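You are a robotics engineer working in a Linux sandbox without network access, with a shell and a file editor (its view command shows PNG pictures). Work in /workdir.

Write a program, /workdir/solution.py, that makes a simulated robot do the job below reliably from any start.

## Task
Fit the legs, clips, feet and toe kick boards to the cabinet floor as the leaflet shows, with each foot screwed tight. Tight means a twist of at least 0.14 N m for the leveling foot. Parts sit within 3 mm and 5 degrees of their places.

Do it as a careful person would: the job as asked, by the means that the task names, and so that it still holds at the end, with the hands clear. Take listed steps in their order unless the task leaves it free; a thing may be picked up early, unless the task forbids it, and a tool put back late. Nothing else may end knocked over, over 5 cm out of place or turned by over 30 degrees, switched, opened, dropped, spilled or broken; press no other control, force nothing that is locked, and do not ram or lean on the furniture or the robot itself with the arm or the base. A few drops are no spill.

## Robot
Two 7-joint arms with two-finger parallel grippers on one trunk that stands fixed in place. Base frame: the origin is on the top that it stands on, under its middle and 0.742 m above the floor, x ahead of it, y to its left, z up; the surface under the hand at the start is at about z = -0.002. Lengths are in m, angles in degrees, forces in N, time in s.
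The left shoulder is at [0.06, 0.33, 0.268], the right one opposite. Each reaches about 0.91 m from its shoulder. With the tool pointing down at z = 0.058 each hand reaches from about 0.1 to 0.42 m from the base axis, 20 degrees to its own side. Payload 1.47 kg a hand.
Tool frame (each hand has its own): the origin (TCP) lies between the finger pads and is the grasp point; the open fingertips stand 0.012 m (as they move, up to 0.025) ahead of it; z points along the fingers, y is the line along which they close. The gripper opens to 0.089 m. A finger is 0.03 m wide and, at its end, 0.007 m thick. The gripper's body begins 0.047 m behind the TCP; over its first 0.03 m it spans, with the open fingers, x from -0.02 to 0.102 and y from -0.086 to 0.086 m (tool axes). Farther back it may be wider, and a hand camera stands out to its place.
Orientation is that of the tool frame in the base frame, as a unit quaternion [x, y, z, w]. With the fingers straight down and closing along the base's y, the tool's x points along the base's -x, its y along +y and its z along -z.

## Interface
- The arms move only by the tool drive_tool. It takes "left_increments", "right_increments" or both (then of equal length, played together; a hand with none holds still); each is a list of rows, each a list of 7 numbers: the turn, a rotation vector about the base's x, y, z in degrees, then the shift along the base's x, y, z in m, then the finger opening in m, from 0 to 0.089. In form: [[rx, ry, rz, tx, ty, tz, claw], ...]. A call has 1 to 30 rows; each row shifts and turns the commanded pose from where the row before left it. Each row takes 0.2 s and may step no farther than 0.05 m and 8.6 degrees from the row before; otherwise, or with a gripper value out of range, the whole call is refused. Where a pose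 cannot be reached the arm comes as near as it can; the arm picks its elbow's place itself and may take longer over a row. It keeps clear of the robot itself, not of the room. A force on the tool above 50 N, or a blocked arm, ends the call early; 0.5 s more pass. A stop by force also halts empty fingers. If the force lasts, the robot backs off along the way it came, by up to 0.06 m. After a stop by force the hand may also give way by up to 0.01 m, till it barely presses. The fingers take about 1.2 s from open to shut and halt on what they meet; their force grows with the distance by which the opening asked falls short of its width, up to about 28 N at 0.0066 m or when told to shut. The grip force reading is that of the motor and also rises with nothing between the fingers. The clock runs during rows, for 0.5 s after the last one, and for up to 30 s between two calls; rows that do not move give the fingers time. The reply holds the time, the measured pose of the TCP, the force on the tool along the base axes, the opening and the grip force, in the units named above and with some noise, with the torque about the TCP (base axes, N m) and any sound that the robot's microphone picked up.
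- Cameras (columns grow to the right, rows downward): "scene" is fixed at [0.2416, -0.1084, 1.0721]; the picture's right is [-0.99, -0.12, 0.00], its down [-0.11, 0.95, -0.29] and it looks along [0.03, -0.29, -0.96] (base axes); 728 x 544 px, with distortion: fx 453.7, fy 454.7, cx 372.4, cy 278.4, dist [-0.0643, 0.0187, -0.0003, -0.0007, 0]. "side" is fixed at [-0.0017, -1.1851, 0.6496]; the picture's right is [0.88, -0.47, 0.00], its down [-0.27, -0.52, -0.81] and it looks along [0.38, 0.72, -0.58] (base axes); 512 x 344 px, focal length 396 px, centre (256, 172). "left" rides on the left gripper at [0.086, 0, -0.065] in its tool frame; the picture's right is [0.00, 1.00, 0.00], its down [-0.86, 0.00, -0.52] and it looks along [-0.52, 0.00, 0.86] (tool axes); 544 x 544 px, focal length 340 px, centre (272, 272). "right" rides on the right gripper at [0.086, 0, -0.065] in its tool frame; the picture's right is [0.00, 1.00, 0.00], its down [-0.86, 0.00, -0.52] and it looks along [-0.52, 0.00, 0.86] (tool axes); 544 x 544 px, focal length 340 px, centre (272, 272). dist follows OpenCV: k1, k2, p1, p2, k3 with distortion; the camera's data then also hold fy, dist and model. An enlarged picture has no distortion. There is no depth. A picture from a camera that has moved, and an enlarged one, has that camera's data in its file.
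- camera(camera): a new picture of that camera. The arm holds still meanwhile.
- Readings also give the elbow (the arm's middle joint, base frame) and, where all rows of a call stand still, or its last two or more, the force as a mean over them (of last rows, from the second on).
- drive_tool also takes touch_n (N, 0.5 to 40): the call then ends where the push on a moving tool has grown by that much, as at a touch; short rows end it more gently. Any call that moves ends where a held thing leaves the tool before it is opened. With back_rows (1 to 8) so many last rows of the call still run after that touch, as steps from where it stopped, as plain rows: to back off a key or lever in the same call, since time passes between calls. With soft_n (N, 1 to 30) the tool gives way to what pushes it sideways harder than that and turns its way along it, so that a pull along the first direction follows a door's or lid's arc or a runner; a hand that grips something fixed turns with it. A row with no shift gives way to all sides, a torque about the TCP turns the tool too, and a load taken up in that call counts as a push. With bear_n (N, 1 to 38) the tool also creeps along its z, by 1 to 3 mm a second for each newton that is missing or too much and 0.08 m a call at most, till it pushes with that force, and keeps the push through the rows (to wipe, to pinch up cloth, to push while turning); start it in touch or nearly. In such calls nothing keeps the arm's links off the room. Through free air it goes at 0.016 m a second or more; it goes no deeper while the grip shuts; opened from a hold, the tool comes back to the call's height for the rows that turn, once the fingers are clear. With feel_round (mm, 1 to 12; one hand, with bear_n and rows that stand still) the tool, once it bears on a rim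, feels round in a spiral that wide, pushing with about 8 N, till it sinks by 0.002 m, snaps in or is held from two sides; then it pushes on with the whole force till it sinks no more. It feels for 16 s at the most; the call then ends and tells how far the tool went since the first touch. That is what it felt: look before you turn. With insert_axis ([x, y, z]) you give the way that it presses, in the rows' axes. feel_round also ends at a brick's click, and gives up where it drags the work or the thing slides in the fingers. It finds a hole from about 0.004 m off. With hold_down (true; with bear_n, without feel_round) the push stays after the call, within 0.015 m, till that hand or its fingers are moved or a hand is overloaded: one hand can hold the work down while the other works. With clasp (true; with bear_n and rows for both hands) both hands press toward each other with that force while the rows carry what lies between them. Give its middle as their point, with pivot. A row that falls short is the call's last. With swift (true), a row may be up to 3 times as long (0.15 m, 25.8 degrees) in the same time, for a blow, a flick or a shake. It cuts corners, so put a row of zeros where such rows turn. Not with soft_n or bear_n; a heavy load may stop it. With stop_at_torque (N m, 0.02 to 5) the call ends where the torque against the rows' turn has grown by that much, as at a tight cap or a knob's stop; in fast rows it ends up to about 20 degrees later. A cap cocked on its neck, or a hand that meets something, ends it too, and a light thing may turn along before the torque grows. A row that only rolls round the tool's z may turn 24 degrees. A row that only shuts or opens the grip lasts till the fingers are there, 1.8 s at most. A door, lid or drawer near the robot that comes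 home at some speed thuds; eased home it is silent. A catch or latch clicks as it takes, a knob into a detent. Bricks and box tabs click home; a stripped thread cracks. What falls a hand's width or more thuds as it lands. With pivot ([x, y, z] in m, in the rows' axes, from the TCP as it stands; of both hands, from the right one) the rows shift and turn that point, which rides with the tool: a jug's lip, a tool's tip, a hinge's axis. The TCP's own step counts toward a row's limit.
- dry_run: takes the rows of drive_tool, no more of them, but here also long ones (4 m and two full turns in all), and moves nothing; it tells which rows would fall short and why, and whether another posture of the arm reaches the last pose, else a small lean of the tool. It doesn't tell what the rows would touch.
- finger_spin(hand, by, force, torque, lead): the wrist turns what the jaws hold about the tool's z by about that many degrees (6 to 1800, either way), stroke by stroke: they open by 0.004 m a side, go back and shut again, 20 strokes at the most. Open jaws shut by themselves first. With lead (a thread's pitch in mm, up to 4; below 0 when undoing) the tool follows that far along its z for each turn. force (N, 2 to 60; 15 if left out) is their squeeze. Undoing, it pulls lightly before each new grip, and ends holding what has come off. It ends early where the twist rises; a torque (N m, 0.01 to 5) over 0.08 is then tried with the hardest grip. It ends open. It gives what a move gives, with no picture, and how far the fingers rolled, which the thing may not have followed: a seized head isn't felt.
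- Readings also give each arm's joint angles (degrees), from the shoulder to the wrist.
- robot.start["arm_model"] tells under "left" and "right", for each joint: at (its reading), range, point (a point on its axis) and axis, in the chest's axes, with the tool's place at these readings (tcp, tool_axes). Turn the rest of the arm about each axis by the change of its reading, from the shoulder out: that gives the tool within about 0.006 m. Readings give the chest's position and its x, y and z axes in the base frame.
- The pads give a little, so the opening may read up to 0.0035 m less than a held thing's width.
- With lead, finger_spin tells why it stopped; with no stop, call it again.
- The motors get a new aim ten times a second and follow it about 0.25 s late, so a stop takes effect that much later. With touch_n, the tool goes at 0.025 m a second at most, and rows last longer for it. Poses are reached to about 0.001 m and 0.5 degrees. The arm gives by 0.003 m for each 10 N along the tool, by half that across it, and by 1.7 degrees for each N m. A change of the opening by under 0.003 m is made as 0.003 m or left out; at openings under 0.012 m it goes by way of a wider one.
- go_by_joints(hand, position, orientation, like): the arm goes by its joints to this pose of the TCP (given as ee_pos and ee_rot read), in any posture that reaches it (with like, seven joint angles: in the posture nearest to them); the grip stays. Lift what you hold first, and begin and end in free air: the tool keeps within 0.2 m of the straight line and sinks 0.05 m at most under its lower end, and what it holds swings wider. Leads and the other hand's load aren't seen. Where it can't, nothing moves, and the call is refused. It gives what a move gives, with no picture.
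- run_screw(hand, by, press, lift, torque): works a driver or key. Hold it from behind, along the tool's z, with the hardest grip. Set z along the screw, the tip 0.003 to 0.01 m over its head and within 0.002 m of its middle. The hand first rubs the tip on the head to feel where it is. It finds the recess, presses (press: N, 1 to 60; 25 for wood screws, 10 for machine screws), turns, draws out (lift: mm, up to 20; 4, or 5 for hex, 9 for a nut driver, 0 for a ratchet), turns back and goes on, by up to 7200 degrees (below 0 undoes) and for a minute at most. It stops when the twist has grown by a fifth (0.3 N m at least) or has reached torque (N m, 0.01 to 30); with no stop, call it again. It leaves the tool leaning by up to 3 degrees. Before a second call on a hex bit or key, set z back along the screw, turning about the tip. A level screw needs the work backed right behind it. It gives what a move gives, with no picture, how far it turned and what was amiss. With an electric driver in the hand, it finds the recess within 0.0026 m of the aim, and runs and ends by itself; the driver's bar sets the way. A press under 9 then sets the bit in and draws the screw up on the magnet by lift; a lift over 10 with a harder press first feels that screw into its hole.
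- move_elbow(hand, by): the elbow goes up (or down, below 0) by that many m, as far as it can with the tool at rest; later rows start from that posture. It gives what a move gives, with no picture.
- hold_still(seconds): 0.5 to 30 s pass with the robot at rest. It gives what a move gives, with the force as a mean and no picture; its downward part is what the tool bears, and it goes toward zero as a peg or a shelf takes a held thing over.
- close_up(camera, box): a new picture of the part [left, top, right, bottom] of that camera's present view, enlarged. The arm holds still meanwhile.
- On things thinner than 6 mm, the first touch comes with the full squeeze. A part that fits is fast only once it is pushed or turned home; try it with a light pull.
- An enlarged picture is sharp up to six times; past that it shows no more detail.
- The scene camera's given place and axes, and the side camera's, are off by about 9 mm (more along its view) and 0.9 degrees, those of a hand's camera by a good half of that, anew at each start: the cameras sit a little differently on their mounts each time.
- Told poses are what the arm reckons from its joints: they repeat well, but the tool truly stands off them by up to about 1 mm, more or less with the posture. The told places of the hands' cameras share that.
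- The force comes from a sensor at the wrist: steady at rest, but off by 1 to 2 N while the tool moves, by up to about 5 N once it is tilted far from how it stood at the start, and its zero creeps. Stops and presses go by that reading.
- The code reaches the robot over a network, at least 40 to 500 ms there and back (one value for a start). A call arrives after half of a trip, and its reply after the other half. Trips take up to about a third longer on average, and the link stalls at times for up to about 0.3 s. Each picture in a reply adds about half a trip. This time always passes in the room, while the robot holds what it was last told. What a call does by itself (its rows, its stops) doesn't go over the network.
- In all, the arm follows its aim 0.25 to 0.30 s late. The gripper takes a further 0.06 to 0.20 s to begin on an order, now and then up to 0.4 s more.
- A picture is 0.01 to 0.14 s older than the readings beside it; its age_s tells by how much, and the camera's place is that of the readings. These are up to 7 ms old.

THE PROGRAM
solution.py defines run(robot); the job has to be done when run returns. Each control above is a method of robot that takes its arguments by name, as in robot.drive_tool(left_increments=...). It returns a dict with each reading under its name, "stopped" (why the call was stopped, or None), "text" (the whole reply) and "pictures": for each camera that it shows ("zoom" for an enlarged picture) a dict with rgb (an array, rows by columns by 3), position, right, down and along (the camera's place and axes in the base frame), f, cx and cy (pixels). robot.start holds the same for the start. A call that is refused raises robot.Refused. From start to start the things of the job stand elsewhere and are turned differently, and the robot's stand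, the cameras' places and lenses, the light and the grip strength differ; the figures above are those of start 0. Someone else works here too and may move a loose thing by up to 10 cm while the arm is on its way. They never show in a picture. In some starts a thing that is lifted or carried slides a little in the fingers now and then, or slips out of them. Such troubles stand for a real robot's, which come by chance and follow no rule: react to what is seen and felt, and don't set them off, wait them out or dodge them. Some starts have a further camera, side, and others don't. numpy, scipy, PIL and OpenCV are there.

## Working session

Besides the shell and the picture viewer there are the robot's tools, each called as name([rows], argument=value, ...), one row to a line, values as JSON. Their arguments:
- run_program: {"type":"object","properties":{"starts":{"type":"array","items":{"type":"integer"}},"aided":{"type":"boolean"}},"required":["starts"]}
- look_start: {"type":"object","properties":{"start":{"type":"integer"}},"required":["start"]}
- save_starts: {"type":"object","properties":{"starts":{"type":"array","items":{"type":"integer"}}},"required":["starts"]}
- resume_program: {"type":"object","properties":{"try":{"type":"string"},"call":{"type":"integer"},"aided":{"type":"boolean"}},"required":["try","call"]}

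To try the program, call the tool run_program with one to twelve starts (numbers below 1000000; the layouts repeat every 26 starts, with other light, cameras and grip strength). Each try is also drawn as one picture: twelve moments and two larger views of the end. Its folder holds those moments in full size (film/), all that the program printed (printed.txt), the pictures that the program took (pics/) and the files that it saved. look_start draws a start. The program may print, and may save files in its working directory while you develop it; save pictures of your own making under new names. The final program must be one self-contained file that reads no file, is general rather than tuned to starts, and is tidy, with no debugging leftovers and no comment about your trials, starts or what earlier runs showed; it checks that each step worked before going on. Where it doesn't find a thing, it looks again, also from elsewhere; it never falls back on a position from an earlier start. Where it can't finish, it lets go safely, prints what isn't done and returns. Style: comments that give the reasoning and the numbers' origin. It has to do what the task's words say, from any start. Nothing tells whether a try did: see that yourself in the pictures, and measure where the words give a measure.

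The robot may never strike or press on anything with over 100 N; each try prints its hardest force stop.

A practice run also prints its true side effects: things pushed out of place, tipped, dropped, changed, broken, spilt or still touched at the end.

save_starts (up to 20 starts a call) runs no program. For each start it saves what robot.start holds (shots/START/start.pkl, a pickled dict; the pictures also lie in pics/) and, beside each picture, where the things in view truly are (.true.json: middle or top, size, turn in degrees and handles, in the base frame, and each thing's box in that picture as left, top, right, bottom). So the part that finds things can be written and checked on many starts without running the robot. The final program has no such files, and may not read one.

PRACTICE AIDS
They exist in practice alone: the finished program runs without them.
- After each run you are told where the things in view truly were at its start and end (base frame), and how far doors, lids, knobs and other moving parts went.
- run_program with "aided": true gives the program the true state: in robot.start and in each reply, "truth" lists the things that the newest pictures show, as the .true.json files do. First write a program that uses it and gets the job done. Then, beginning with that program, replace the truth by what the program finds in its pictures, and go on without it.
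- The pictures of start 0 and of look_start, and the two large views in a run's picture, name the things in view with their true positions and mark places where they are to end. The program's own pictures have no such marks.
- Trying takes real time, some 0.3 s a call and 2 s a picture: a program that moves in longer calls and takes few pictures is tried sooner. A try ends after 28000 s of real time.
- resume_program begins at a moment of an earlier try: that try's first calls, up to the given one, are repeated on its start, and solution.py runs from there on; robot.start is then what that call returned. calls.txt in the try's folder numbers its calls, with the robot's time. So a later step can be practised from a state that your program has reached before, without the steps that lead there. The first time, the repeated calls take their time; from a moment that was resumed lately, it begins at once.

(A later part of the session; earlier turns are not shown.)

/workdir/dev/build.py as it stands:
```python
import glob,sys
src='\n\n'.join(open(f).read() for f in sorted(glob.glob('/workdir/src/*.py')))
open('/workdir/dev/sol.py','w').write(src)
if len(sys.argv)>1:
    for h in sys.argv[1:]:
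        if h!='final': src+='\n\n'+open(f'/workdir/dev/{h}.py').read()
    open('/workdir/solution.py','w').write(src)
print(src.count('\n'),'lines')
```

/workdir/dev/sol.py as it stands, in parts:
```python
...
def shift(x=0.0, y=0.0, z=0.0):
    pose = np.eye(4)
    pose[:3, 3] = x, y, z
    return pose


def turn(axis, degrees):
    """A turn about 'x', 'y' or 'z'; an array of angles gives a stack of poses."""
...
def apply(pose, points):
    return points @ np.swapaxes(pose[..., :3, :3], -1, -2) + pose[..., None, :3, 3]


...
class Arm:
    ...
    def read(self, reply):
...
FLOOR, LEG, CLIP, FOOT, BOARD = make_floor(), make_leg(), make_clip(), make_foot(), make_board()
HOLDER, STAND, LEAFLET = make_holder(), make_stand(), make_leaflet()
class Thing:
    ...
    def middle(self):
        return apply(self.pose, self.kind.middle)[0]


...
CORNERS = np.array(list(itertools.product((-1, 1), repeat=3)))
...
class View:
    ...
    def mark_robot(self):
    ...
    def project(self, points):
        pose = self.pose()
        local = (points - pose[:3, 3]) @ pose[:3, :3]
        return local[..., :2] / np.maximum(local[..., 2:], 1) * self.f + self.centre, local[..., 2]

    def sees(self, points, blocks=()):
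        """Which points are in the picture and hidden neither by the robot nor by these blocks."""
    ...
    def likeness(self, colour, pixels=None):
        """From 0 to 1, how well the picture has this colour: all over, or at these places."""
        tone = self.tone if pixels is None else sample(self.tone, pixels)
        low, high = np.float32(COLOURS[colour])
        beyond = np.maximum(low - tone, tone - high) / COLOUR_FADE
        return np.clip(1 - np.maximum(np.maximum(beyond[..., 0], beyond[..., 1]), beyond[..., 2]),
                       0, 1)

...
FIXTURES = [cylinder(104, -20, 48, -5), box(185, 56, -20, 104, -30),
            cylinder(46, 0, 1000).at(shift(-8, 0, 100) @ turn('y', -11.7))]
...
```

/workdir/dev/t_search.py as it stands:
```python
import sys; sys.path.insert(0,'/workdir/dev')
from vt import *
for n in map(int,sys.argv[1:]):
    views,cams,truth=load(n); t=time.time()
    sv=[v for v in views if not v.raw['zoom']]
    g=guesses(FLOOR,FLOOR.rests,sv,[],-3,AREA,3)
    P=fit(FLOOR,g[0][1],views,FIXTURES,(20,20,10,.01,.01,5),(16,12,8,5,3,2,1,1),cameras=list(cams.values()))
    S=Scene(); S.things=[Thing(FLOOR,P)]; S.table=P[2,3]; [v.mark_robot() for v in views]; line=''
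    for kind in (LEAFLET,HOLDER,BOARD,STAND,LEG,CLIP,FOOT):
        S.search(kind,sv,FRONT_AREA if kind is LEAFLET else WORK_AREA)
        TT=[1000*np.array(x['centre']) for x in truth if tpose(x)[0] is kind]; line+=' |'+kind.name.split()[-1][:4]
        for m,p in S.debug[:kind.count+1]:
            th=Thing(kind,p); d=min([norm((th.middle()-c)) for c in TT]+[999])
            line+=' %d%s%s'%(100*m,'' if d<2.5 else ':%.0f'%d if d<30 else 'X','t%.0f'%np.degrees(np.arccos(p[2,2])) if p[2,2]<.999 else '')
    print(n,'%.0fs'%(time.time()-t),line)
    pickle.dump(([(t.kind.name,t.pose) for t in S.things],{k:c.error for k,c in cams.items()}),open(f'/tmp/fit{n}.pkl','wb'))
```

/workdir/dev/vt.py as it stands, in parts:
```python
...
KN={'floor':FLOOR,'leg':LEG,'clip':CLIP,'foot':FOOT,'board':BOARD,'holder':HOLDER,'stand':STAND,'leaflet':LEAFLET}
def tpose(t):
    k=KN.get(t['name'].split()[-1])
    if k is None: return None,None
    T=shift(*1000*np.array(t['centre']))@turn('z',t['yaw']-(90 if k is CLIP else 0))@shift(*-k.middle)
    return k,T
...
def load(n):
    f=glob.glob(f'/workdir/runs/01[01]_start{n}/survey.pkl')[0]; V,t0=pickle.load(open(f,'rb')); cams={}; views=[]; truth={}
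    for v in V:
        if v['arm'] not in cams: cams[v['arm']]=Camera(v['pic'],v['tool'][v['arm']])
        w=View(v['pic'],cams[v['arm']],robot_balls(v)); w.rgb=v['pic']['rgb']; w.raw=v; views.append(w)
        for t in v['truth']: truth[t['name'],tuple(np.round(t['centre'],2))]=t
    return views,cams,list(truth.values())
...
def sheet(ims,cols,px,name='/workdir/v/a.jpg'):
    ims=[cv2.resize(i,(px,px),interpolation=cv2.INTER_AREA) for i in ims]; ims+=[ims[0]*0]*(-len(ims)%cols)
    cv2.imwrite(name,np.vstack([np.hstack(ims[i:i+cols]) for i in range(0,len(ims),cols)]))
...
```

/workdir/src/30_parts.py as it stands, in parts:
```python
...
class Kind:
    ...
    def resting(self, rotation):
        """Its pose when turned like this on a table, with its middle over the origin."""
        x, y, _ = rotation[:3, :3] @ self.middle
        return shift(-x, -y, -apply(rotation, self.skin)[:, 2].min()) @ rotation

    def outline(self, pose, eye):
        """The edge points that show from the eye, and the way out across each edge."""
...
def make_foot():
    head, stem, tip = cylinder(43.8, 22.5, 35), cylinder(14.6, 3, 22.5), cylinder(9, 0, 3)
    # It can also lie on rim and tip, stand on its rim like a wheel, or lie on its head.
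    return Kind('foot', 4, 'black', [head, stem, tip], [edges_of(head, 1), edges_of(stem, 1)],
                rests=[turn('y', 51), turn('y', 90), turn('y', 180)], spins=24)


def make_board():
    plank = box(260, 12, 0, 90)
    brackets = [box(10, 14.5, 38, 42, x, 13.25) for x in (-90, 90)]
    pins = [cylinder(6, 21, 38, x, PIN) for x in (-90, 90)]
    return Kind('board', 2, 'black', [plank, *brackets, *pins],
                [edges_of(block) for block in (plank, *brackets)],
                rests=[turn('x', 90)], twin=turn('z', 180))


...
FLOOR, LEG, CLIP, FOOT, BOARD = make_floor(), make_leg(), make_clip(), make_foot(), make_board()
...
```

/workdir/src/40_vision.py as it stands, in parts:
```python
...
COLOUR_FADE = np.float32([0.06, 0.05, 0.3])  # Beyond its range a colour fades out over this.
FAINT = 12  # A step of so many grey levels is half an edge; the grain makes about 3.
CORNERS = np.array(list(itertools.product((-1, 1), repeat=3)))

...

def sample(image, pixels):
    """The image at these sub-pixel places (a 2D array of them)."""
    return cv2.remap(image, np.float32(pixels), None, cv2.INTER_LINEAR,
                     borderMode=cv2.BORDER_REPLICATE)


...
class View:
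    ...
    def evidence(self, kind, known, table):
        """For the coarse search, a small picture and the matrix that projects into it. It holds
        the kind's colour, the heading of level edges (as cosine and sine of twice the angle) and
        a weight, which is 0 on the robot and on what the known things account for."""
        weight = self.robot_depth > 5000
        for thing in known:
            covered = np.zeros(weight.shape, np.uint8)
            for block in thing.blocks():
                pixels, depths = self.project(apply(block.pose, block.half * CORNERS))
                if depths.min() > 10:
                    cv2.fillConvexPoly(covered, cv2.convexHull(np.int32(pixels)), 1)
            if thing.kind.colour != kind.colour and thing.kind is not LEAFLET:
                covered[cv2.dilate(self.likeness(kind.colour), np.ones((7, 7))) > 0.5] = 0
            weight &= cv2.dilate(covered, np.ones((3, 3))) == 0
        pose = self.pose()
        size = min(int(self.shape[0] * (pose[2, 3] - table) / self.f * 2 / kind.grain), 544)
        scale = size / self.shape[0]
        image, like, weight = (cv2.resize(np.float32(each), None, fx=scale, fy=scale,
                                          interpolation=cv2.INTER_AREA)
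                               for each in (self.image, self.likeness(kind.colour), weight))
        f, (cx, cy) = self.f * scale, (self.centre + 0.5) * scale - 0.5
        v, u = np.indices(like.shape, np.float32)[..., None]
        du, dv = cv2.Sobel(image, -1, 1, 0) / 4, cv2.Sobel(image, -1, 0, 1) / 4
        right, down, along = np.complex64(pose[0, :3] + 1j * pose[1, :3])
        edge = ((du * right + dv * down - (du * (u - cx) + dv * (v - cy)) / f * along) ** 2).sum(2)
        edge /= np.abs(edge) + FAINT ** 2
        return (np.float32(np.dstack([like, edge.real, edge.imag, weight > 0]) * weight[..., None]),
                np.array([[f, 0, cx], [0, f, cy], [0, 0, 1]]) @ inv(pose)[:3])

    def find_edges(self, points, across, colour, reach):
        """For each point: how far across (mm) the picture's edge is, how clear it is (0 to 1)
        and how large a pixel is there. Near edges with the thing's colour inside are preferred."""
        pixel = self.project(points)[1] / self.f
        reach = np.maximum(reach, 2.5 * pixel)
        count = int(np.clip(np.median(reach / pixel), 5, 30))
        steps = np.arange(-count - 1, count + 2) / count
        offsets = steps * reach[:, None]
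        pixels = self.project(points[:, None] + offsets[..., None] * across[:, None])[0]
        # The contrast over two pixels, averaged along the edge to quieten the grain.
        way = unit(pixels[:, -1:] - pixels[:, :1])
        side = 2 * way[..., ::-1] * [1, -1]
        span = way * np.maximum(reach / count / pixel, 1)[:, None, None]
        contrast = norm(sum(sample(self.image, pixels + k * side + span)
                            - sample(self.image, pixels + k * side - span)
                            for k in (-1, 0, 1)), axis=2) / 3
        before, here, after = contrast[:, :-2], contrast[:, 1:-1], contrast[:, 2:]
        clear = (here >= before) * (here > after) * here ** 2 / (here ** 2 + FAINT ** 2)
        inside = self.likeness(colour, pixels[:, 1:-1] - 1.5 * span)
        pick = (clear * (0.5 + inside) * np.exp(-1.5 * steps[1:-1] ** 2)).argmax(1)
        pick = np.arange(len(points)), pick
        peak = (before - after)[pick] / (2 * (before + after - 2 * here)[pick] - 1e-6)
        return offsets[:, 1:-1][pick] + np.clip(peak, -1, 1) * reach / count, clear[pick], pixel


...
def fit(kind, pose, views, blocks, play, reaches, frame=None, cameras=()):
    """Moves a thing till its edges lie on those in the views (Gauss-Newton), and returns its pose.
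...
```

```bash
cd /workdir && sed -i "s/v.raw\['zoom'\]/v.raw.get('zoom')/" dev/t_search.py /tmp/c.py && cat > /tmp/c.py <<'EOF'
import sys; sys.path.insert(0,'/workdir/dev')
from vt import *
K={k.name:k for k in KN.values()}
ims=[]
for n,at in ((9,(447,-196,17)),(23,(101,-530,20)),(23,(361,-624,19))):
    views,cams,truth=load(n)
    T,E=pickle.load(open(f'/tmp/fit{n}.pkl','rb'))
    for k,e in E.items(): cams[k].error=e
    [v.mark_robot() for v in views]
    th=[Thing(*tpose(t)) for t in truth if tpose(t)[0] in(BOARD,LEAFLET)]
    print([t for t in truth if norm(np.array(t['centre'])*1000-at)<5])
    blocks=FIXTURES+[b for o in th for b in o.blocks()]
    vs=sorted([v for v in views if not v.raw['zoom']],key=lambda v:-v.sees(np.array([at],float)+12*CORNERS,blocks).sum())[:4]
    for v in vs:
        p,d=v.project(np.array(at)); r=int(110*v.f/d/2)
        for im in v.rgb[...,::-1].copy(),np.uint8(np.dstack([v.likeness('black')]*3)*255):
            ims.append(cv2.resize(cv2.getRectSubPix(im,(2*r,2*r),tuple(map(float,p))),(240,240),interpolation=cv2.INTER_CUBIC))
sheet(ims,8,240)
for n in (8,23):
    views,cams,truth=load(n); T,E=pickle.load(open(f'/tmp/fit{n}.pkl','rb'))
    for k,p in T:
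        if k in('clip','leg','cabinet floor'):
            m=Thing(K[k],p).middle(); c=min([1000*np.array(t['centre']) for t in truth],key=lambda c:norm(c-m)); print(n,k,c,m-c)
EOF
python3 /tmp/c.py
```

```text
[{'name': 'leveling foot', 'centre': [0.447, -0.196, 0.017], 'size': [0.044, 0.044, 0.035], 'yaw': -176.0, 'tilt': 90, 'foot_top_z': [-0.008, 0.042]}]
[{'name': 'leveling foot', 'centre': [0.101, -0.53, 0.02], 'size': [0.044, 0.044, 0.035], 'yaw': -97.0, 'tilt': 90, 'foot_top_z': [-0.008, 0.047]}]
[{'name': 'leveling foot', 'centre': [0.361, -0.624, 0.019], 'size': [0.044, 0.044, 0.035], 'yaw': 174.0, 'tilt': 90, 'foot_top_z': [-0.01, 0.049]}]
8 cabinet floor [ 358. -407.   19.] [-0.98 -0.05  1.2 ]
8 leg [ 125. -394.   42.] [-0.77  0.    1.99]
8 leg [ 107. -206.   42.] [-0.5  -0.17  2.29]
8 leg [170. -95.  42.] [-1.83 -0.26  1.13]
8 leg [347. -88.  42.] [-1.33  0.11  1.63]
8 clip [ 235. -881.    6.] [0.13 1.1  4.03]
8 clip [ 139. -787.    6.] [0.41 1.14 3.54]
8 clip [ 456. -830.    6.] [-0.35  0.7   4.59]
8 clip [ 379. -799.    6.] [-0.2   1.19  3.65]
23 cabinet floor [ 302. -267.   17.] [-1.31  0.17  1.05]
23 leg [ 128. -152.   40.] [-0.87  0.68  2.33]
23 leg [139. -55.  40.] [-1.17  0.88  1.92]
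23 leg [340.  -5.  40.] [-0.37  0.97  2.04]
23 leg [255.  11.  40.] [-1.09  1.07  2.24]
23 clip [ 346. -714.    5.] [-0.29  1.83  1.65]
23 clip [ 246. -630.    5.] [-0.88  1.13  1.18]
23 clip [ 147. -617.    5.] [-0.85  1.29  1.88]
23 clip [  52. -677.    5.] [-0.27  1.68  1.18]
```

View /workdir/v/a.jpg

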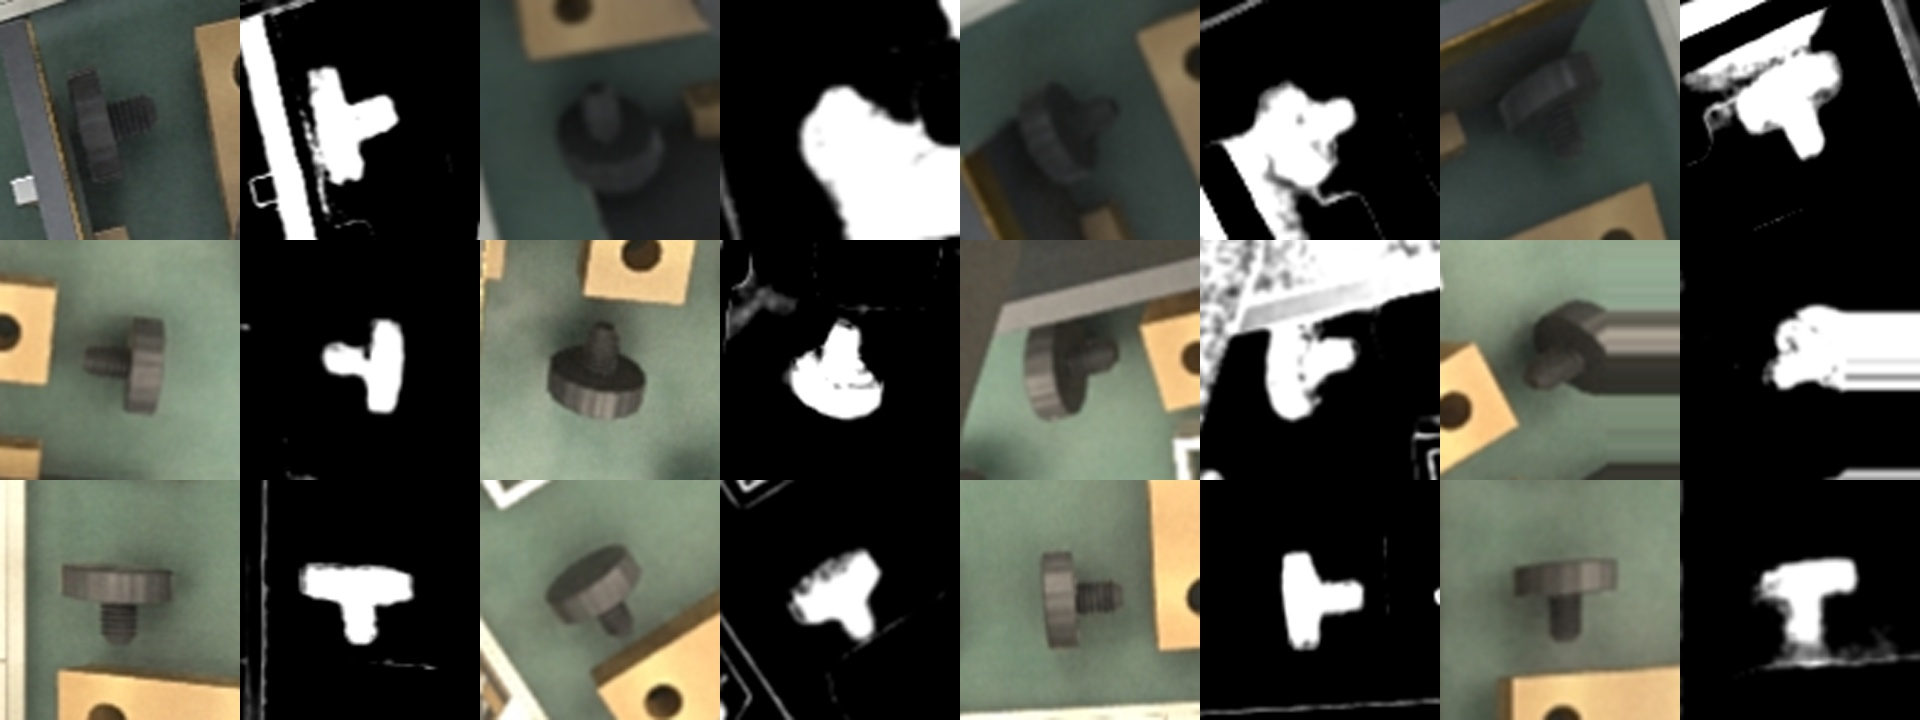

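```bash
cd /workdir && python3 - <<'EOF'
p='src/40_vision.py'; s=open(p).read()
s=s.replace("FAINT = 12  # A step of so many grey levels is half an edge; the grain makes about 3.\n","")
s=s.replace("""def sample(image, pixels):""","""def faint(brightness):
    \"\"\"The step in grey levels that counts as half an edge; the grain makes a third of it.\"\"\"
    return 3 + 0.065 * brightness


def sample(image, pixels):""")
s=s.replace("edge /= np.abs(edge) + FAINT ** 2","edge /= np.abs(edge) + faint(image[..., 0]) ** 2")
s=s.replace("""        clear = (here >= before) * (here > after) * here ** 2 / (here ** 2 + FAINT ** 2)""","""        weak = faint(sample(self.image, pixels[:, 1:-1])[..., 0])
        clear = (here >= before) * (here > after) * here ** 2 / (here ** 2 + weak ** 2)""")
open(p,'w').write(s)
p='src/30_parts.py'; s=open(p).read()
s=s.replace("""        return shift(-x, -y, -apply(rotation, self.skin)[:, 2].min()) @ rotation""","""        return shift(-x, -y, -(self.skin @ rotation[2, :3]).min()) @ rotation""")
s=s.replace("rests=[turn('x', 90)], twin","rests=[shift(z=5), turn('x', 90)], twin").replace("rests=[turn('y', 51),","rests=[shift(z=5), turn('y', 51),")
open(p,'w').write(s)
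EOF
python3 dev/build.py; cat > /tmp/c.py <<'EOF'
import sys; sys.path.insert(0,'/workdir/dev')
from vt import *
for n in (8,23,1,7):
  views,cams,truth=load(n); T=[tpose(x)[1] for x in truth if x['name']=='cabinet floor'][0]
  base=[(v.f,v.centre) for v in views]; line=''
  for fs,dc in ((.99,0),(.995,0),(1,0),(1.005,0),(1.01,0),(1,.5),(1,-.5)):
    for v,(f,c) in zip(views,base): v.f=f*fs; v.centre=c+dc
    P=fit(FLOOR,T,views,FIXTURES,(20,20,10,.01,.01,5),(16,12,8,5,3,2,1,1,1),cameras=list(cams.values()))
    R=[]
    for v in views:
        p,a=v.outline(FLOOR,P,FIXTURES)
        if len(p)>8: m,c,px=v.find_edges(p,a,'wood',1); R+=list((m/px)[c>.8])
    line+=' | %.3f z%.1f'%(np.mean(np.minimum(np.abs(R),1.5)),P[2,3]-T[2,3])
  print(n,line)
EOF
export OMP_NUM_THREADS=1; python3 dev/t_search.py 0 2 13 16 9 23 > /tmp/o1 & python3 /tmp/c.py; python3 dev/t_search.py 1 4 7 8 21; wait; cat /tmp/o1
```

```text
965 lines
8  | 0.488 z1.6 | 0.479 z1.4 | 0.479 z1.2 | 0.480 z1.0 | 0.486 z0.7 | 0.484 z1.7 | 0.482 z0.8
23  | 0.554 z1.6 | 0.543 z1.3 | 0.538 z1.1 | 0.539 z0.8 | 0.546 z0.5 | 0.543 z1.5 | 0.541 z0.6
1  | 0.468 z0.7 | 0.452 z0.6 | 0.445 z0.5 | 0.445 z0.3 | 0.455 z0.1 | 0.452 z1.0 | 0.449 z0.1
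7  | 0.508 z-0.3 | 0.504 z-0.5 | 0.510 z-0.9 | 0.521 z-1.3 | 0.536 z-1.7 | 0.521 z-0.4 | 0.512 z-1.3
1 20s  |leaf 54 44 42X 42X |hold 64 |boar 52 51 |stan 72 68 |leg 61 60 60 59 32Xt95 |clip 79 78 78 66 16Xt91 |foot 68 60 59 38t50
4 20s  |leaf 51 46 45 34X |hold 77 |boar 54 52 |stan 76 67 23:14 |leg 63 60 56 56 24Xt91 |clip 79 76 74 74 16Xt92 |foot 65 64 62 51t51
7 22s  |leaf 57 49:3 37X |hold 53 |boar 54 51 |stan 71 69 |leg 70 66 64 60 30Xt90 |clip 77 75 72 68 29Xt90 |foot 65 63 55 50t50
8 20s  |leaf 34 34 33X 25X |hold 49 |boar 51 50:3 17Xt89 |stan 75 63 |leg 56 50 49 49 25Xt89 |clip 54:4 53:4 47:5 45:4 22Xt93 |foot 71 68 61 59:3
21 20s  |leaf 55 47 41 35X |hold 82 |boar 53 48 23Xt89 |stan 74 67 3X |leg 67 64 61 53 32Xt91 |clip 75 74 71 60 |foot 65 62 52t50 49t50
0 19s  |leaf 42:4 37:4 36X 30X |hold 58:4 |boar 50:5 47:4 15Xt91 |stan 72:4 65:3 3X |leg 58:4 57:3 55:4 48:4 21Xt89 |clip 72:7 71:5 63:7 60:6 |foot 62:5 62:4 60:5t3 60:4
2 20s  |leaf 50 45 36X |hold 65 |boar 56 55 |stan 75 72 |leg 71 70 67 60 19Xt90 |clip 77 76 75 74 |foot 69 68 66 30:19t52
13 20s  |leaf 48:4 39X 38X |hold 80:3 |boar 54:3 52:3 |stan 68:3 67:3 22:15 |leg 66:3 63:3 59:3 58:3 24Xt91 |clip 75:3 74:3 72:3 62:3 13Xt90 |foot 64:4 55:5 52:4t51 32:10t51 10Xt89
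16 21s  |leaf 57 45 37X |hold 44 |boar 64 54 |stan 72 70 24:15 |leg 68 67 65 61 23Xt91 |clip 77 70 68 67 |foot 66 64 62 60
9 21s  |leaf 58 44 |hold 58 |boar 56 52 |stan 75 67 |leg 69 69 66 63 20Xt91 |clip 77 72 69 68 36Xt90 |foot 68 63 55 7Xt90 6Xt90
23 21s  |leaf 53 48 38X 33X |hold 71 |boar 50 49 |stan 74 64 |leg 64:3 56 55 54:3 26Xt90 |clip 66:3 63 60 57 37Xt91 |foot 58 56:3 55 51:3t89 30:6t51
```

```bash
cd /workdir && ls src dev && cat src/00_head.py src/10_geometry.py src/20_arm.py
```

```text
dev:
__pycache__
build.py
h_survey.py
kin.py
lib0.py
meas.py
mont.py
ov.py
sol.py
t_search.py
vt.py

src:
00_head.py
10_geometry.py
20_arm.py
30_parts.py
40_vision.py
45_scene.py
50_motion.py
"""Fits legs, clips, feet and toe kick boards to the cabinet floor.

Lengths are in mm and angles in degrees; only the calls to the robot are in metres.
A pose is a 4 x 4 matrix.
"""
import functools
import itertools
from collections import namedtuple

import cv2
import numpy as np
from numpy.linalg import inv, norm
from scipy.sparse.csgraph import dijkstra
from scipy.spatial.transform import Rotation


class Setback(Exception):
    """A step did not work; the message says what was seen or felt."""
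# ---------------------------------------------------------------- geometry

def shift(x=0.0, y=0.0, z=0.0):
    pose = np.eye(4)
    pose[:3, 3] = x, y, z
    return pose


def turn(axis, degrees):
    """A turn about 'x', 'y' or 'z'; an array of angles gives a stack of poses."""
    angle = np.radians(degrees)
    i, j = {'x': (1, 2), 'y': (2, 0), 'z': (0, 1)}[axis]
    pose = np.zeros(np.shape(angle) + (4, 4)) + np.eye(4)
    pose[..., i, i] = pose[..., j, j] = np.cos(angle)
    pose[..., j, i] = np.sin(angle)
    pose[..., i, j] = -np.sin(angle)
    return pose


def apply(pose, points):
    return points @ np.swapaxes(pose[..., :3, :3], -1, -2) + pose[..., None, :3, 3]


def moved(pose, step):
    """The pose after a step: a shift, then a rotation vector about its origin, in base axes."""
    after = pose.copy()
    after[:3, 3] += step[:3]
    after[:3, :3] = Rotation.from_rotvec(step[3:], degrees=True).as_matrix() @ pose[:3, :3]
    return after


def step_to(start, end):
    """The step that `moved` needs to get from one pose to another."""
    rotation = Rotation.from_matrix(end[:3, :3] @ start[:3, :3].T)
    return np.concatenate([end[:3, 3] - start[:3, 3], rotation.as_rotvec(degrees=True)])


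def apart(a, b):
    return norm(a[:3, 3] - b[:3, 3])


def heading(pose):
    return np.degrees(np.arctan2(pose[1, 0], pose[0, 0]))


def unit(vectors):
    return vectors / (norm(vectors, axis=-1, keepdims=True) + 1e-9)


class Block(namedtuple('Block', 'pose half round')):
    """A box with these half sizes or, if round, the cylinder along z that fills it."""

    def at(self, pose):
        return Block(pose @ self.pose, self.half, self.round)

    def local(self, points):
        return (points - self.pose[:3, 3]) @ self.pose[:3, :3]

    def distance(self, points):
        """Signed distance of the points from the surface."""
        local = self.local(points)
        out = np.abs(local) - self.half
        if self.round:
            out[..., 1] = norm(local[..., :2], axis=-1) - self.half[0]
            out = out[..., 1:]
        return norm(np.maximum(out, 0), axis=-1) + np.minimum(out.max(-1), 0)

    def hides(self, points, eye, swell):
        """Which points the block, grown by `swell`, hides from the eye."""
        start = self.local(points)
        ray = self.local(eye) - start + 1e-9
        half = np.maximum(self.half + swell, 0.01)
        enter = (-np.sign(ray) * half - start) / ray
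        leave = (np.sign(ray) * half - start) / ray
        if self.round:
            square = (ray[:, :2] ** 2).sum(1)
            nearest = -(start * ray)[:, :2].sum(1) / square
            inside = nearest ** 2 - ((start[:, :2] ** 2).sum(1) - half[0] ** 2) / square
            chord = np.sqrt(np.maximum(inside, 0))
            enter[:, 0], leave[:, 0] = nearest - chord, nearest + chord
        return np.maximum(enter.max(1), 0) < np.minimum(leave.min(1), 1)


def box(length, width, low, high, x=0.0, y=0.0):
    return Block(shift(x, y, (low + high) / 2), np.array([length, width, high - low]) / 2, False)


def cylinder(diameter, low, high, x=0.0, y=0.0):
    return box(diameter, diameter, low, high, x, y)._replace(round=True)


FAR = 60.0  # A clearance above this makes no difference to any choice.


def clearance(centres, radii, blocks):
    """For each set of balls (sets x balls x 3), its least distance from the blocks, up to FAR."""
    least = np.full(centres.shape[:2], FAR)
    low = centres.min(0) - radii[:, None] - FAR
    high = centres.max(0) + radii[:, None] + FAR
    for block in blocks:
        middle, span = block.pose[:3, 3], np.abs(block.pose[:3, :3]) @ block.half
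        near = ((low < middle + span) & (high > middle - span)).all(1)
        if near.any():
            gaps = block.distance(centres[:, near]) - radii[near]
            least[:, near] = np.minimum(least[:, near], gaps)
    return least.min(1)
# ---------------------------------------------------------------- the robot's build

# From each joint to the next, the last to the TCP; the joints turn about z and y by turns.
# These and the ranges (less a few degrees) are those of robot.start["arm_model"].
LINKS = np.array([[0, 0, 0], [0, 0, 0], [0, 0, 293], [52.5, 0, 0], [-77.5, 0, 342.5],
                  [0, 0, 0], [-76, 0, 247]])
LOWEST = np.array([-172, -112, -172, 0, -172, -92, -172])
HIGHEST = np.array([172, 114, 172, 179, 172, 174, 172])
WIDEST = 89.0


def rod(start, end, radius):
    """Balls (x, y, z, radius) that fill a rod with round ends."""
    count = int(norm(np.subtract(end, start)) / radius + 1.99)
    return np.c_[np.linspace(start, end, count), np.full(count, radius)]


# The shell round each joint's frame, sized from pictures of the arms.
SHELLS = [np.vstack(rods) for rods in (
    [rod((0, 0, -230), (0, 0, 0), 51)],
    [rod((0, 35, 0), (0, 70, 0), 48), rod((0, 70, 37), (0, 70, 110), 48),
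     rod((0, 35, 140), (0, 0, 160), 48)],
    [rod((0, 0, -95), (0, 0, -55), 46), rod((26, 0, -27), (52, 0, 0), 46)],
    [rod((0, -70, 0), (-77, -68, 60), 45), rod((-77, -33, 75), (-77, 0, 90), 44),
     rod((-77, 0, 125), (-77, 0, 190), 44)],
    [rod((0, -35, -140), (0, -70, -110), 32), rod((0, -72, -85), (0, -75, -30), 32),
     rod((0, -60, 0), (0, 20, 0), 43)],
    [rod((-38, 0, 0), (-76, 0, -10), 41), rod((-76, 0, 20), (-76, 0, 110), 41)])]


def fingertip(opening):
    """How far the fingertips stand ahead of the TCP: they swing on 54.7 mm links."""
    return np.sqrt(54.7 ** 2 - (opening / 2 - 9.5) ** 2) - 30


def hand_balls(opening):
    """The gripper as balls in the tool frame, sized from the task's text and from pictures."""
    half, tip = opening / 2, fingertip(opening)
    swing = np.arcsin((half - 9.5) / 54.7) + np.radians(22)
    knuckle = np.array([0, np.sin(swing), np.cos(swing)])
    finger = [rod((-11.5, half + 3.5, tip - 3.5), (11.5, half + 3.5, tip - 3.5), 4)]
    finger += [rod((-9, half + 6.5, tip - back), (9, half + 6.5, tip - back), 7)
               for back in (14, 24, 34)]
    finger += [rod((-6, half + 11, tip - 48), (6, half + 11, tip - 48), 9),
               rod((0, half + 21, tip - 58), (0, 35, -94) + 50 * knuckle, 10),
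               rod((0, 35, -94) + 38 * knuckle, (0, 35, -94) + 26 * knuckle, 10)]
    body = [rod((x, -38, -62), (x, 38, -62), 16) for x in (-9, 9)]
    body += [rod((0, -24, -85), (0, 24, -85), 30), rod((0, -20, -120), (0, 20, -120), 32),
             rod((-36, 0, -92), (-36, 0, -106), 22), rod((0, -44, -162), (0, 44, -162), 14),
             rod((39, 0, -121), (78, 0, -93), 9), [[95, 0, -81, 24]]]
    return np.vstack([np.vstack(finger), np.vstack(finger) * [1, -1, 1, 1], *body])


def ball_gap(a, a_radii, b, b_radii):
    """The least gap between two sets of balls, for each of several postures."""
    squares = ((a ** 2).sum(2)[:, :, None] + (b ** 2).sum(2)[:, None]
               - 2 * a @ b.transpose(0, 2, 1))
    return (np.sqrt(np.abs(squares)) - a_radii[:, None] - b_radii).min((1, 2))


class Arm:
    """One arm: its kinematics, and what it was last told."""

    def __init__(self, name, side):
        self.name, self.side = name, side
        self.shoulder = np.array([60, 330 * side, 268.0])
        # Both arms are built alike, but the left one reads its roll joints the other way round.
        self.signs = np.array([-side, 1, -side, 1, -side, 1, -side])
        self.aim = None
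        self.opening = WIDEST
        self.held = None
        self.hold = None  # The held thing's pose in the tool frame.

    def read(self, reply):
        def reading(key):
            return np.array(reply[f'{self.name}_{key}'], float)
        self.tool = shift(*1000 * reading('ee_pos'))
        self.tool[:3, :3] = Rotation.from_quat(reading('ee_rot')).as_matrix()
        self.joints = reading('joint angles') * self.signs
        self.force, self.torque = reading('force'), reading('torque')
        self.width = 1000 * float(reading('gripper_width'))

    def frames(self, postures):
        """Postures x 7 poses, one for each joint; the last is the tool's."""
        postures = np.atleast_2d(postures) + [0, 0, 0, 0, 0, 0, 180]
        chain = [shift(*self.shoulder)]
        for j, link in enumerate(LINKS):
            chain.append(chain[-1] @ shift(*link) @ turn('zy'[j % 2], postures[:, j]))
        return np.stack(chain[1:], 1)

    def shells(self, frames, joints=range(6)):
        """Centres and radii of the balls round these joints."""
        centres = [apply(frames[:, j], SHELLS[j][:, :3]) for j in joints]
        return np.concatenate(centres, 1), np.concatenate([SHELLS[j][:, 3] for j in joints])

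    def postures(self, tool):
        """All postures that reach a pose. With the last joint set, the rest is closed form."""
        q7 = np.arange(-168, 169, 4.0)
        wrist = tool @ turn('z', -q7 - 180) @ shift(*-LINKS[6])
        reach = wrist[:, :3, 3] - self.shoulder
        upper, lower = LINKS[2] + LINKS[3], LINKS[4]
        with np.errstate(invalid='ignore'):
            bend = np.arccos(((reach ** 2).sum(1) - upper @ upper - lower @ lower)
                             / (2 * norm(upper) * norm(lower)))
            q4 = np.degrees(bend + np.arccos(unit(upper) @ unit(lower)))
            # The line from shoulder to wrist is known in the forearm's frame and in the wrist's;
            # joints 5 and 6 have to turn the one into the other.
            a = turn('y', -q4)[:, :3, :3] @ upper + lower
            b = np.einsum('nji,nj->ni', wrist[:, :3, :3], reach)
            spread = np.arccos(a[:, 2] / np.hypot(b[:, 0], b[:, 2]))
        found = []
        for flip, over in itertools.product((1, -1), repeat=2):
            q6 = np.degrees(flip * spread - np.arctan2(b[:, 0], b[:, 2]))
            c = np.einsum('nij,nj->ni', turn('y', q6)[:, :3, :3], b)
            q5 = np.degrees(np.arctan2(a[:, 1], a[:, 0]) - np.arctan2(c[:, 1], c[:, 0]))
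            rest = wrist @ turn('y', -q6) @ turn('z', -q5) @ turn('y', -q4)
            first = np.degrees([np.arctan2(over * rest[:, 1, 2], over * rest[:, 0, 2]),
                                over * np.arccos(np.clip(rest[:, 2, 2], -1, 1)),
                                np.arctan2(over * rest[:, 2, 1], -over * rest[:, 2, 0])])
            found.append(np.stack([*first, q4, q5, q6, q7], 1))
        found = (np.vstack(found) + 180) % 360 - 180
        return found[((found > LOWEST) & (found < HIGHEST)).all(1)]

    def follow(self, posture, end):
        """The postures on a straight tool move, which drive_tool makes with the least joint
        motion; None where the arm would lose its way (stretched out, or a joint at its stop)."""
        frames = self.frames(posture)[0]
        start = frames[6]
        step = step_to(start, end)
        count = int(max(norm(step[:3]) / 15, norm(step[3:]) / 10)) + 1
        path = [posture]
        for share in [*np.arange(1, count + 1) / count, 1]:
            axes = np.array([frames[j, :3, 2 - j % 2] for j in range(7)])
            levers = (frames[6, :3, 3] - frames[:, :3, 3]) / 1000
            jacobian = np.c_[np.cross(axes, levers), axes].T
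            miss = step_to(frames[6], moved(start, share * step))
            change = np.linalg.pinv(jacobian) @ np.r_[np.degrees(miss[:3] / 1000), miss[3:]]
            path.append(path[-1] + change)
            if np.abs(change).max() > 20 or (np.clip(path[-1], LOWEST, HIGHEST) != path[-1]).any():
                return None
            frames = self.frames(path[-1])[0]
```

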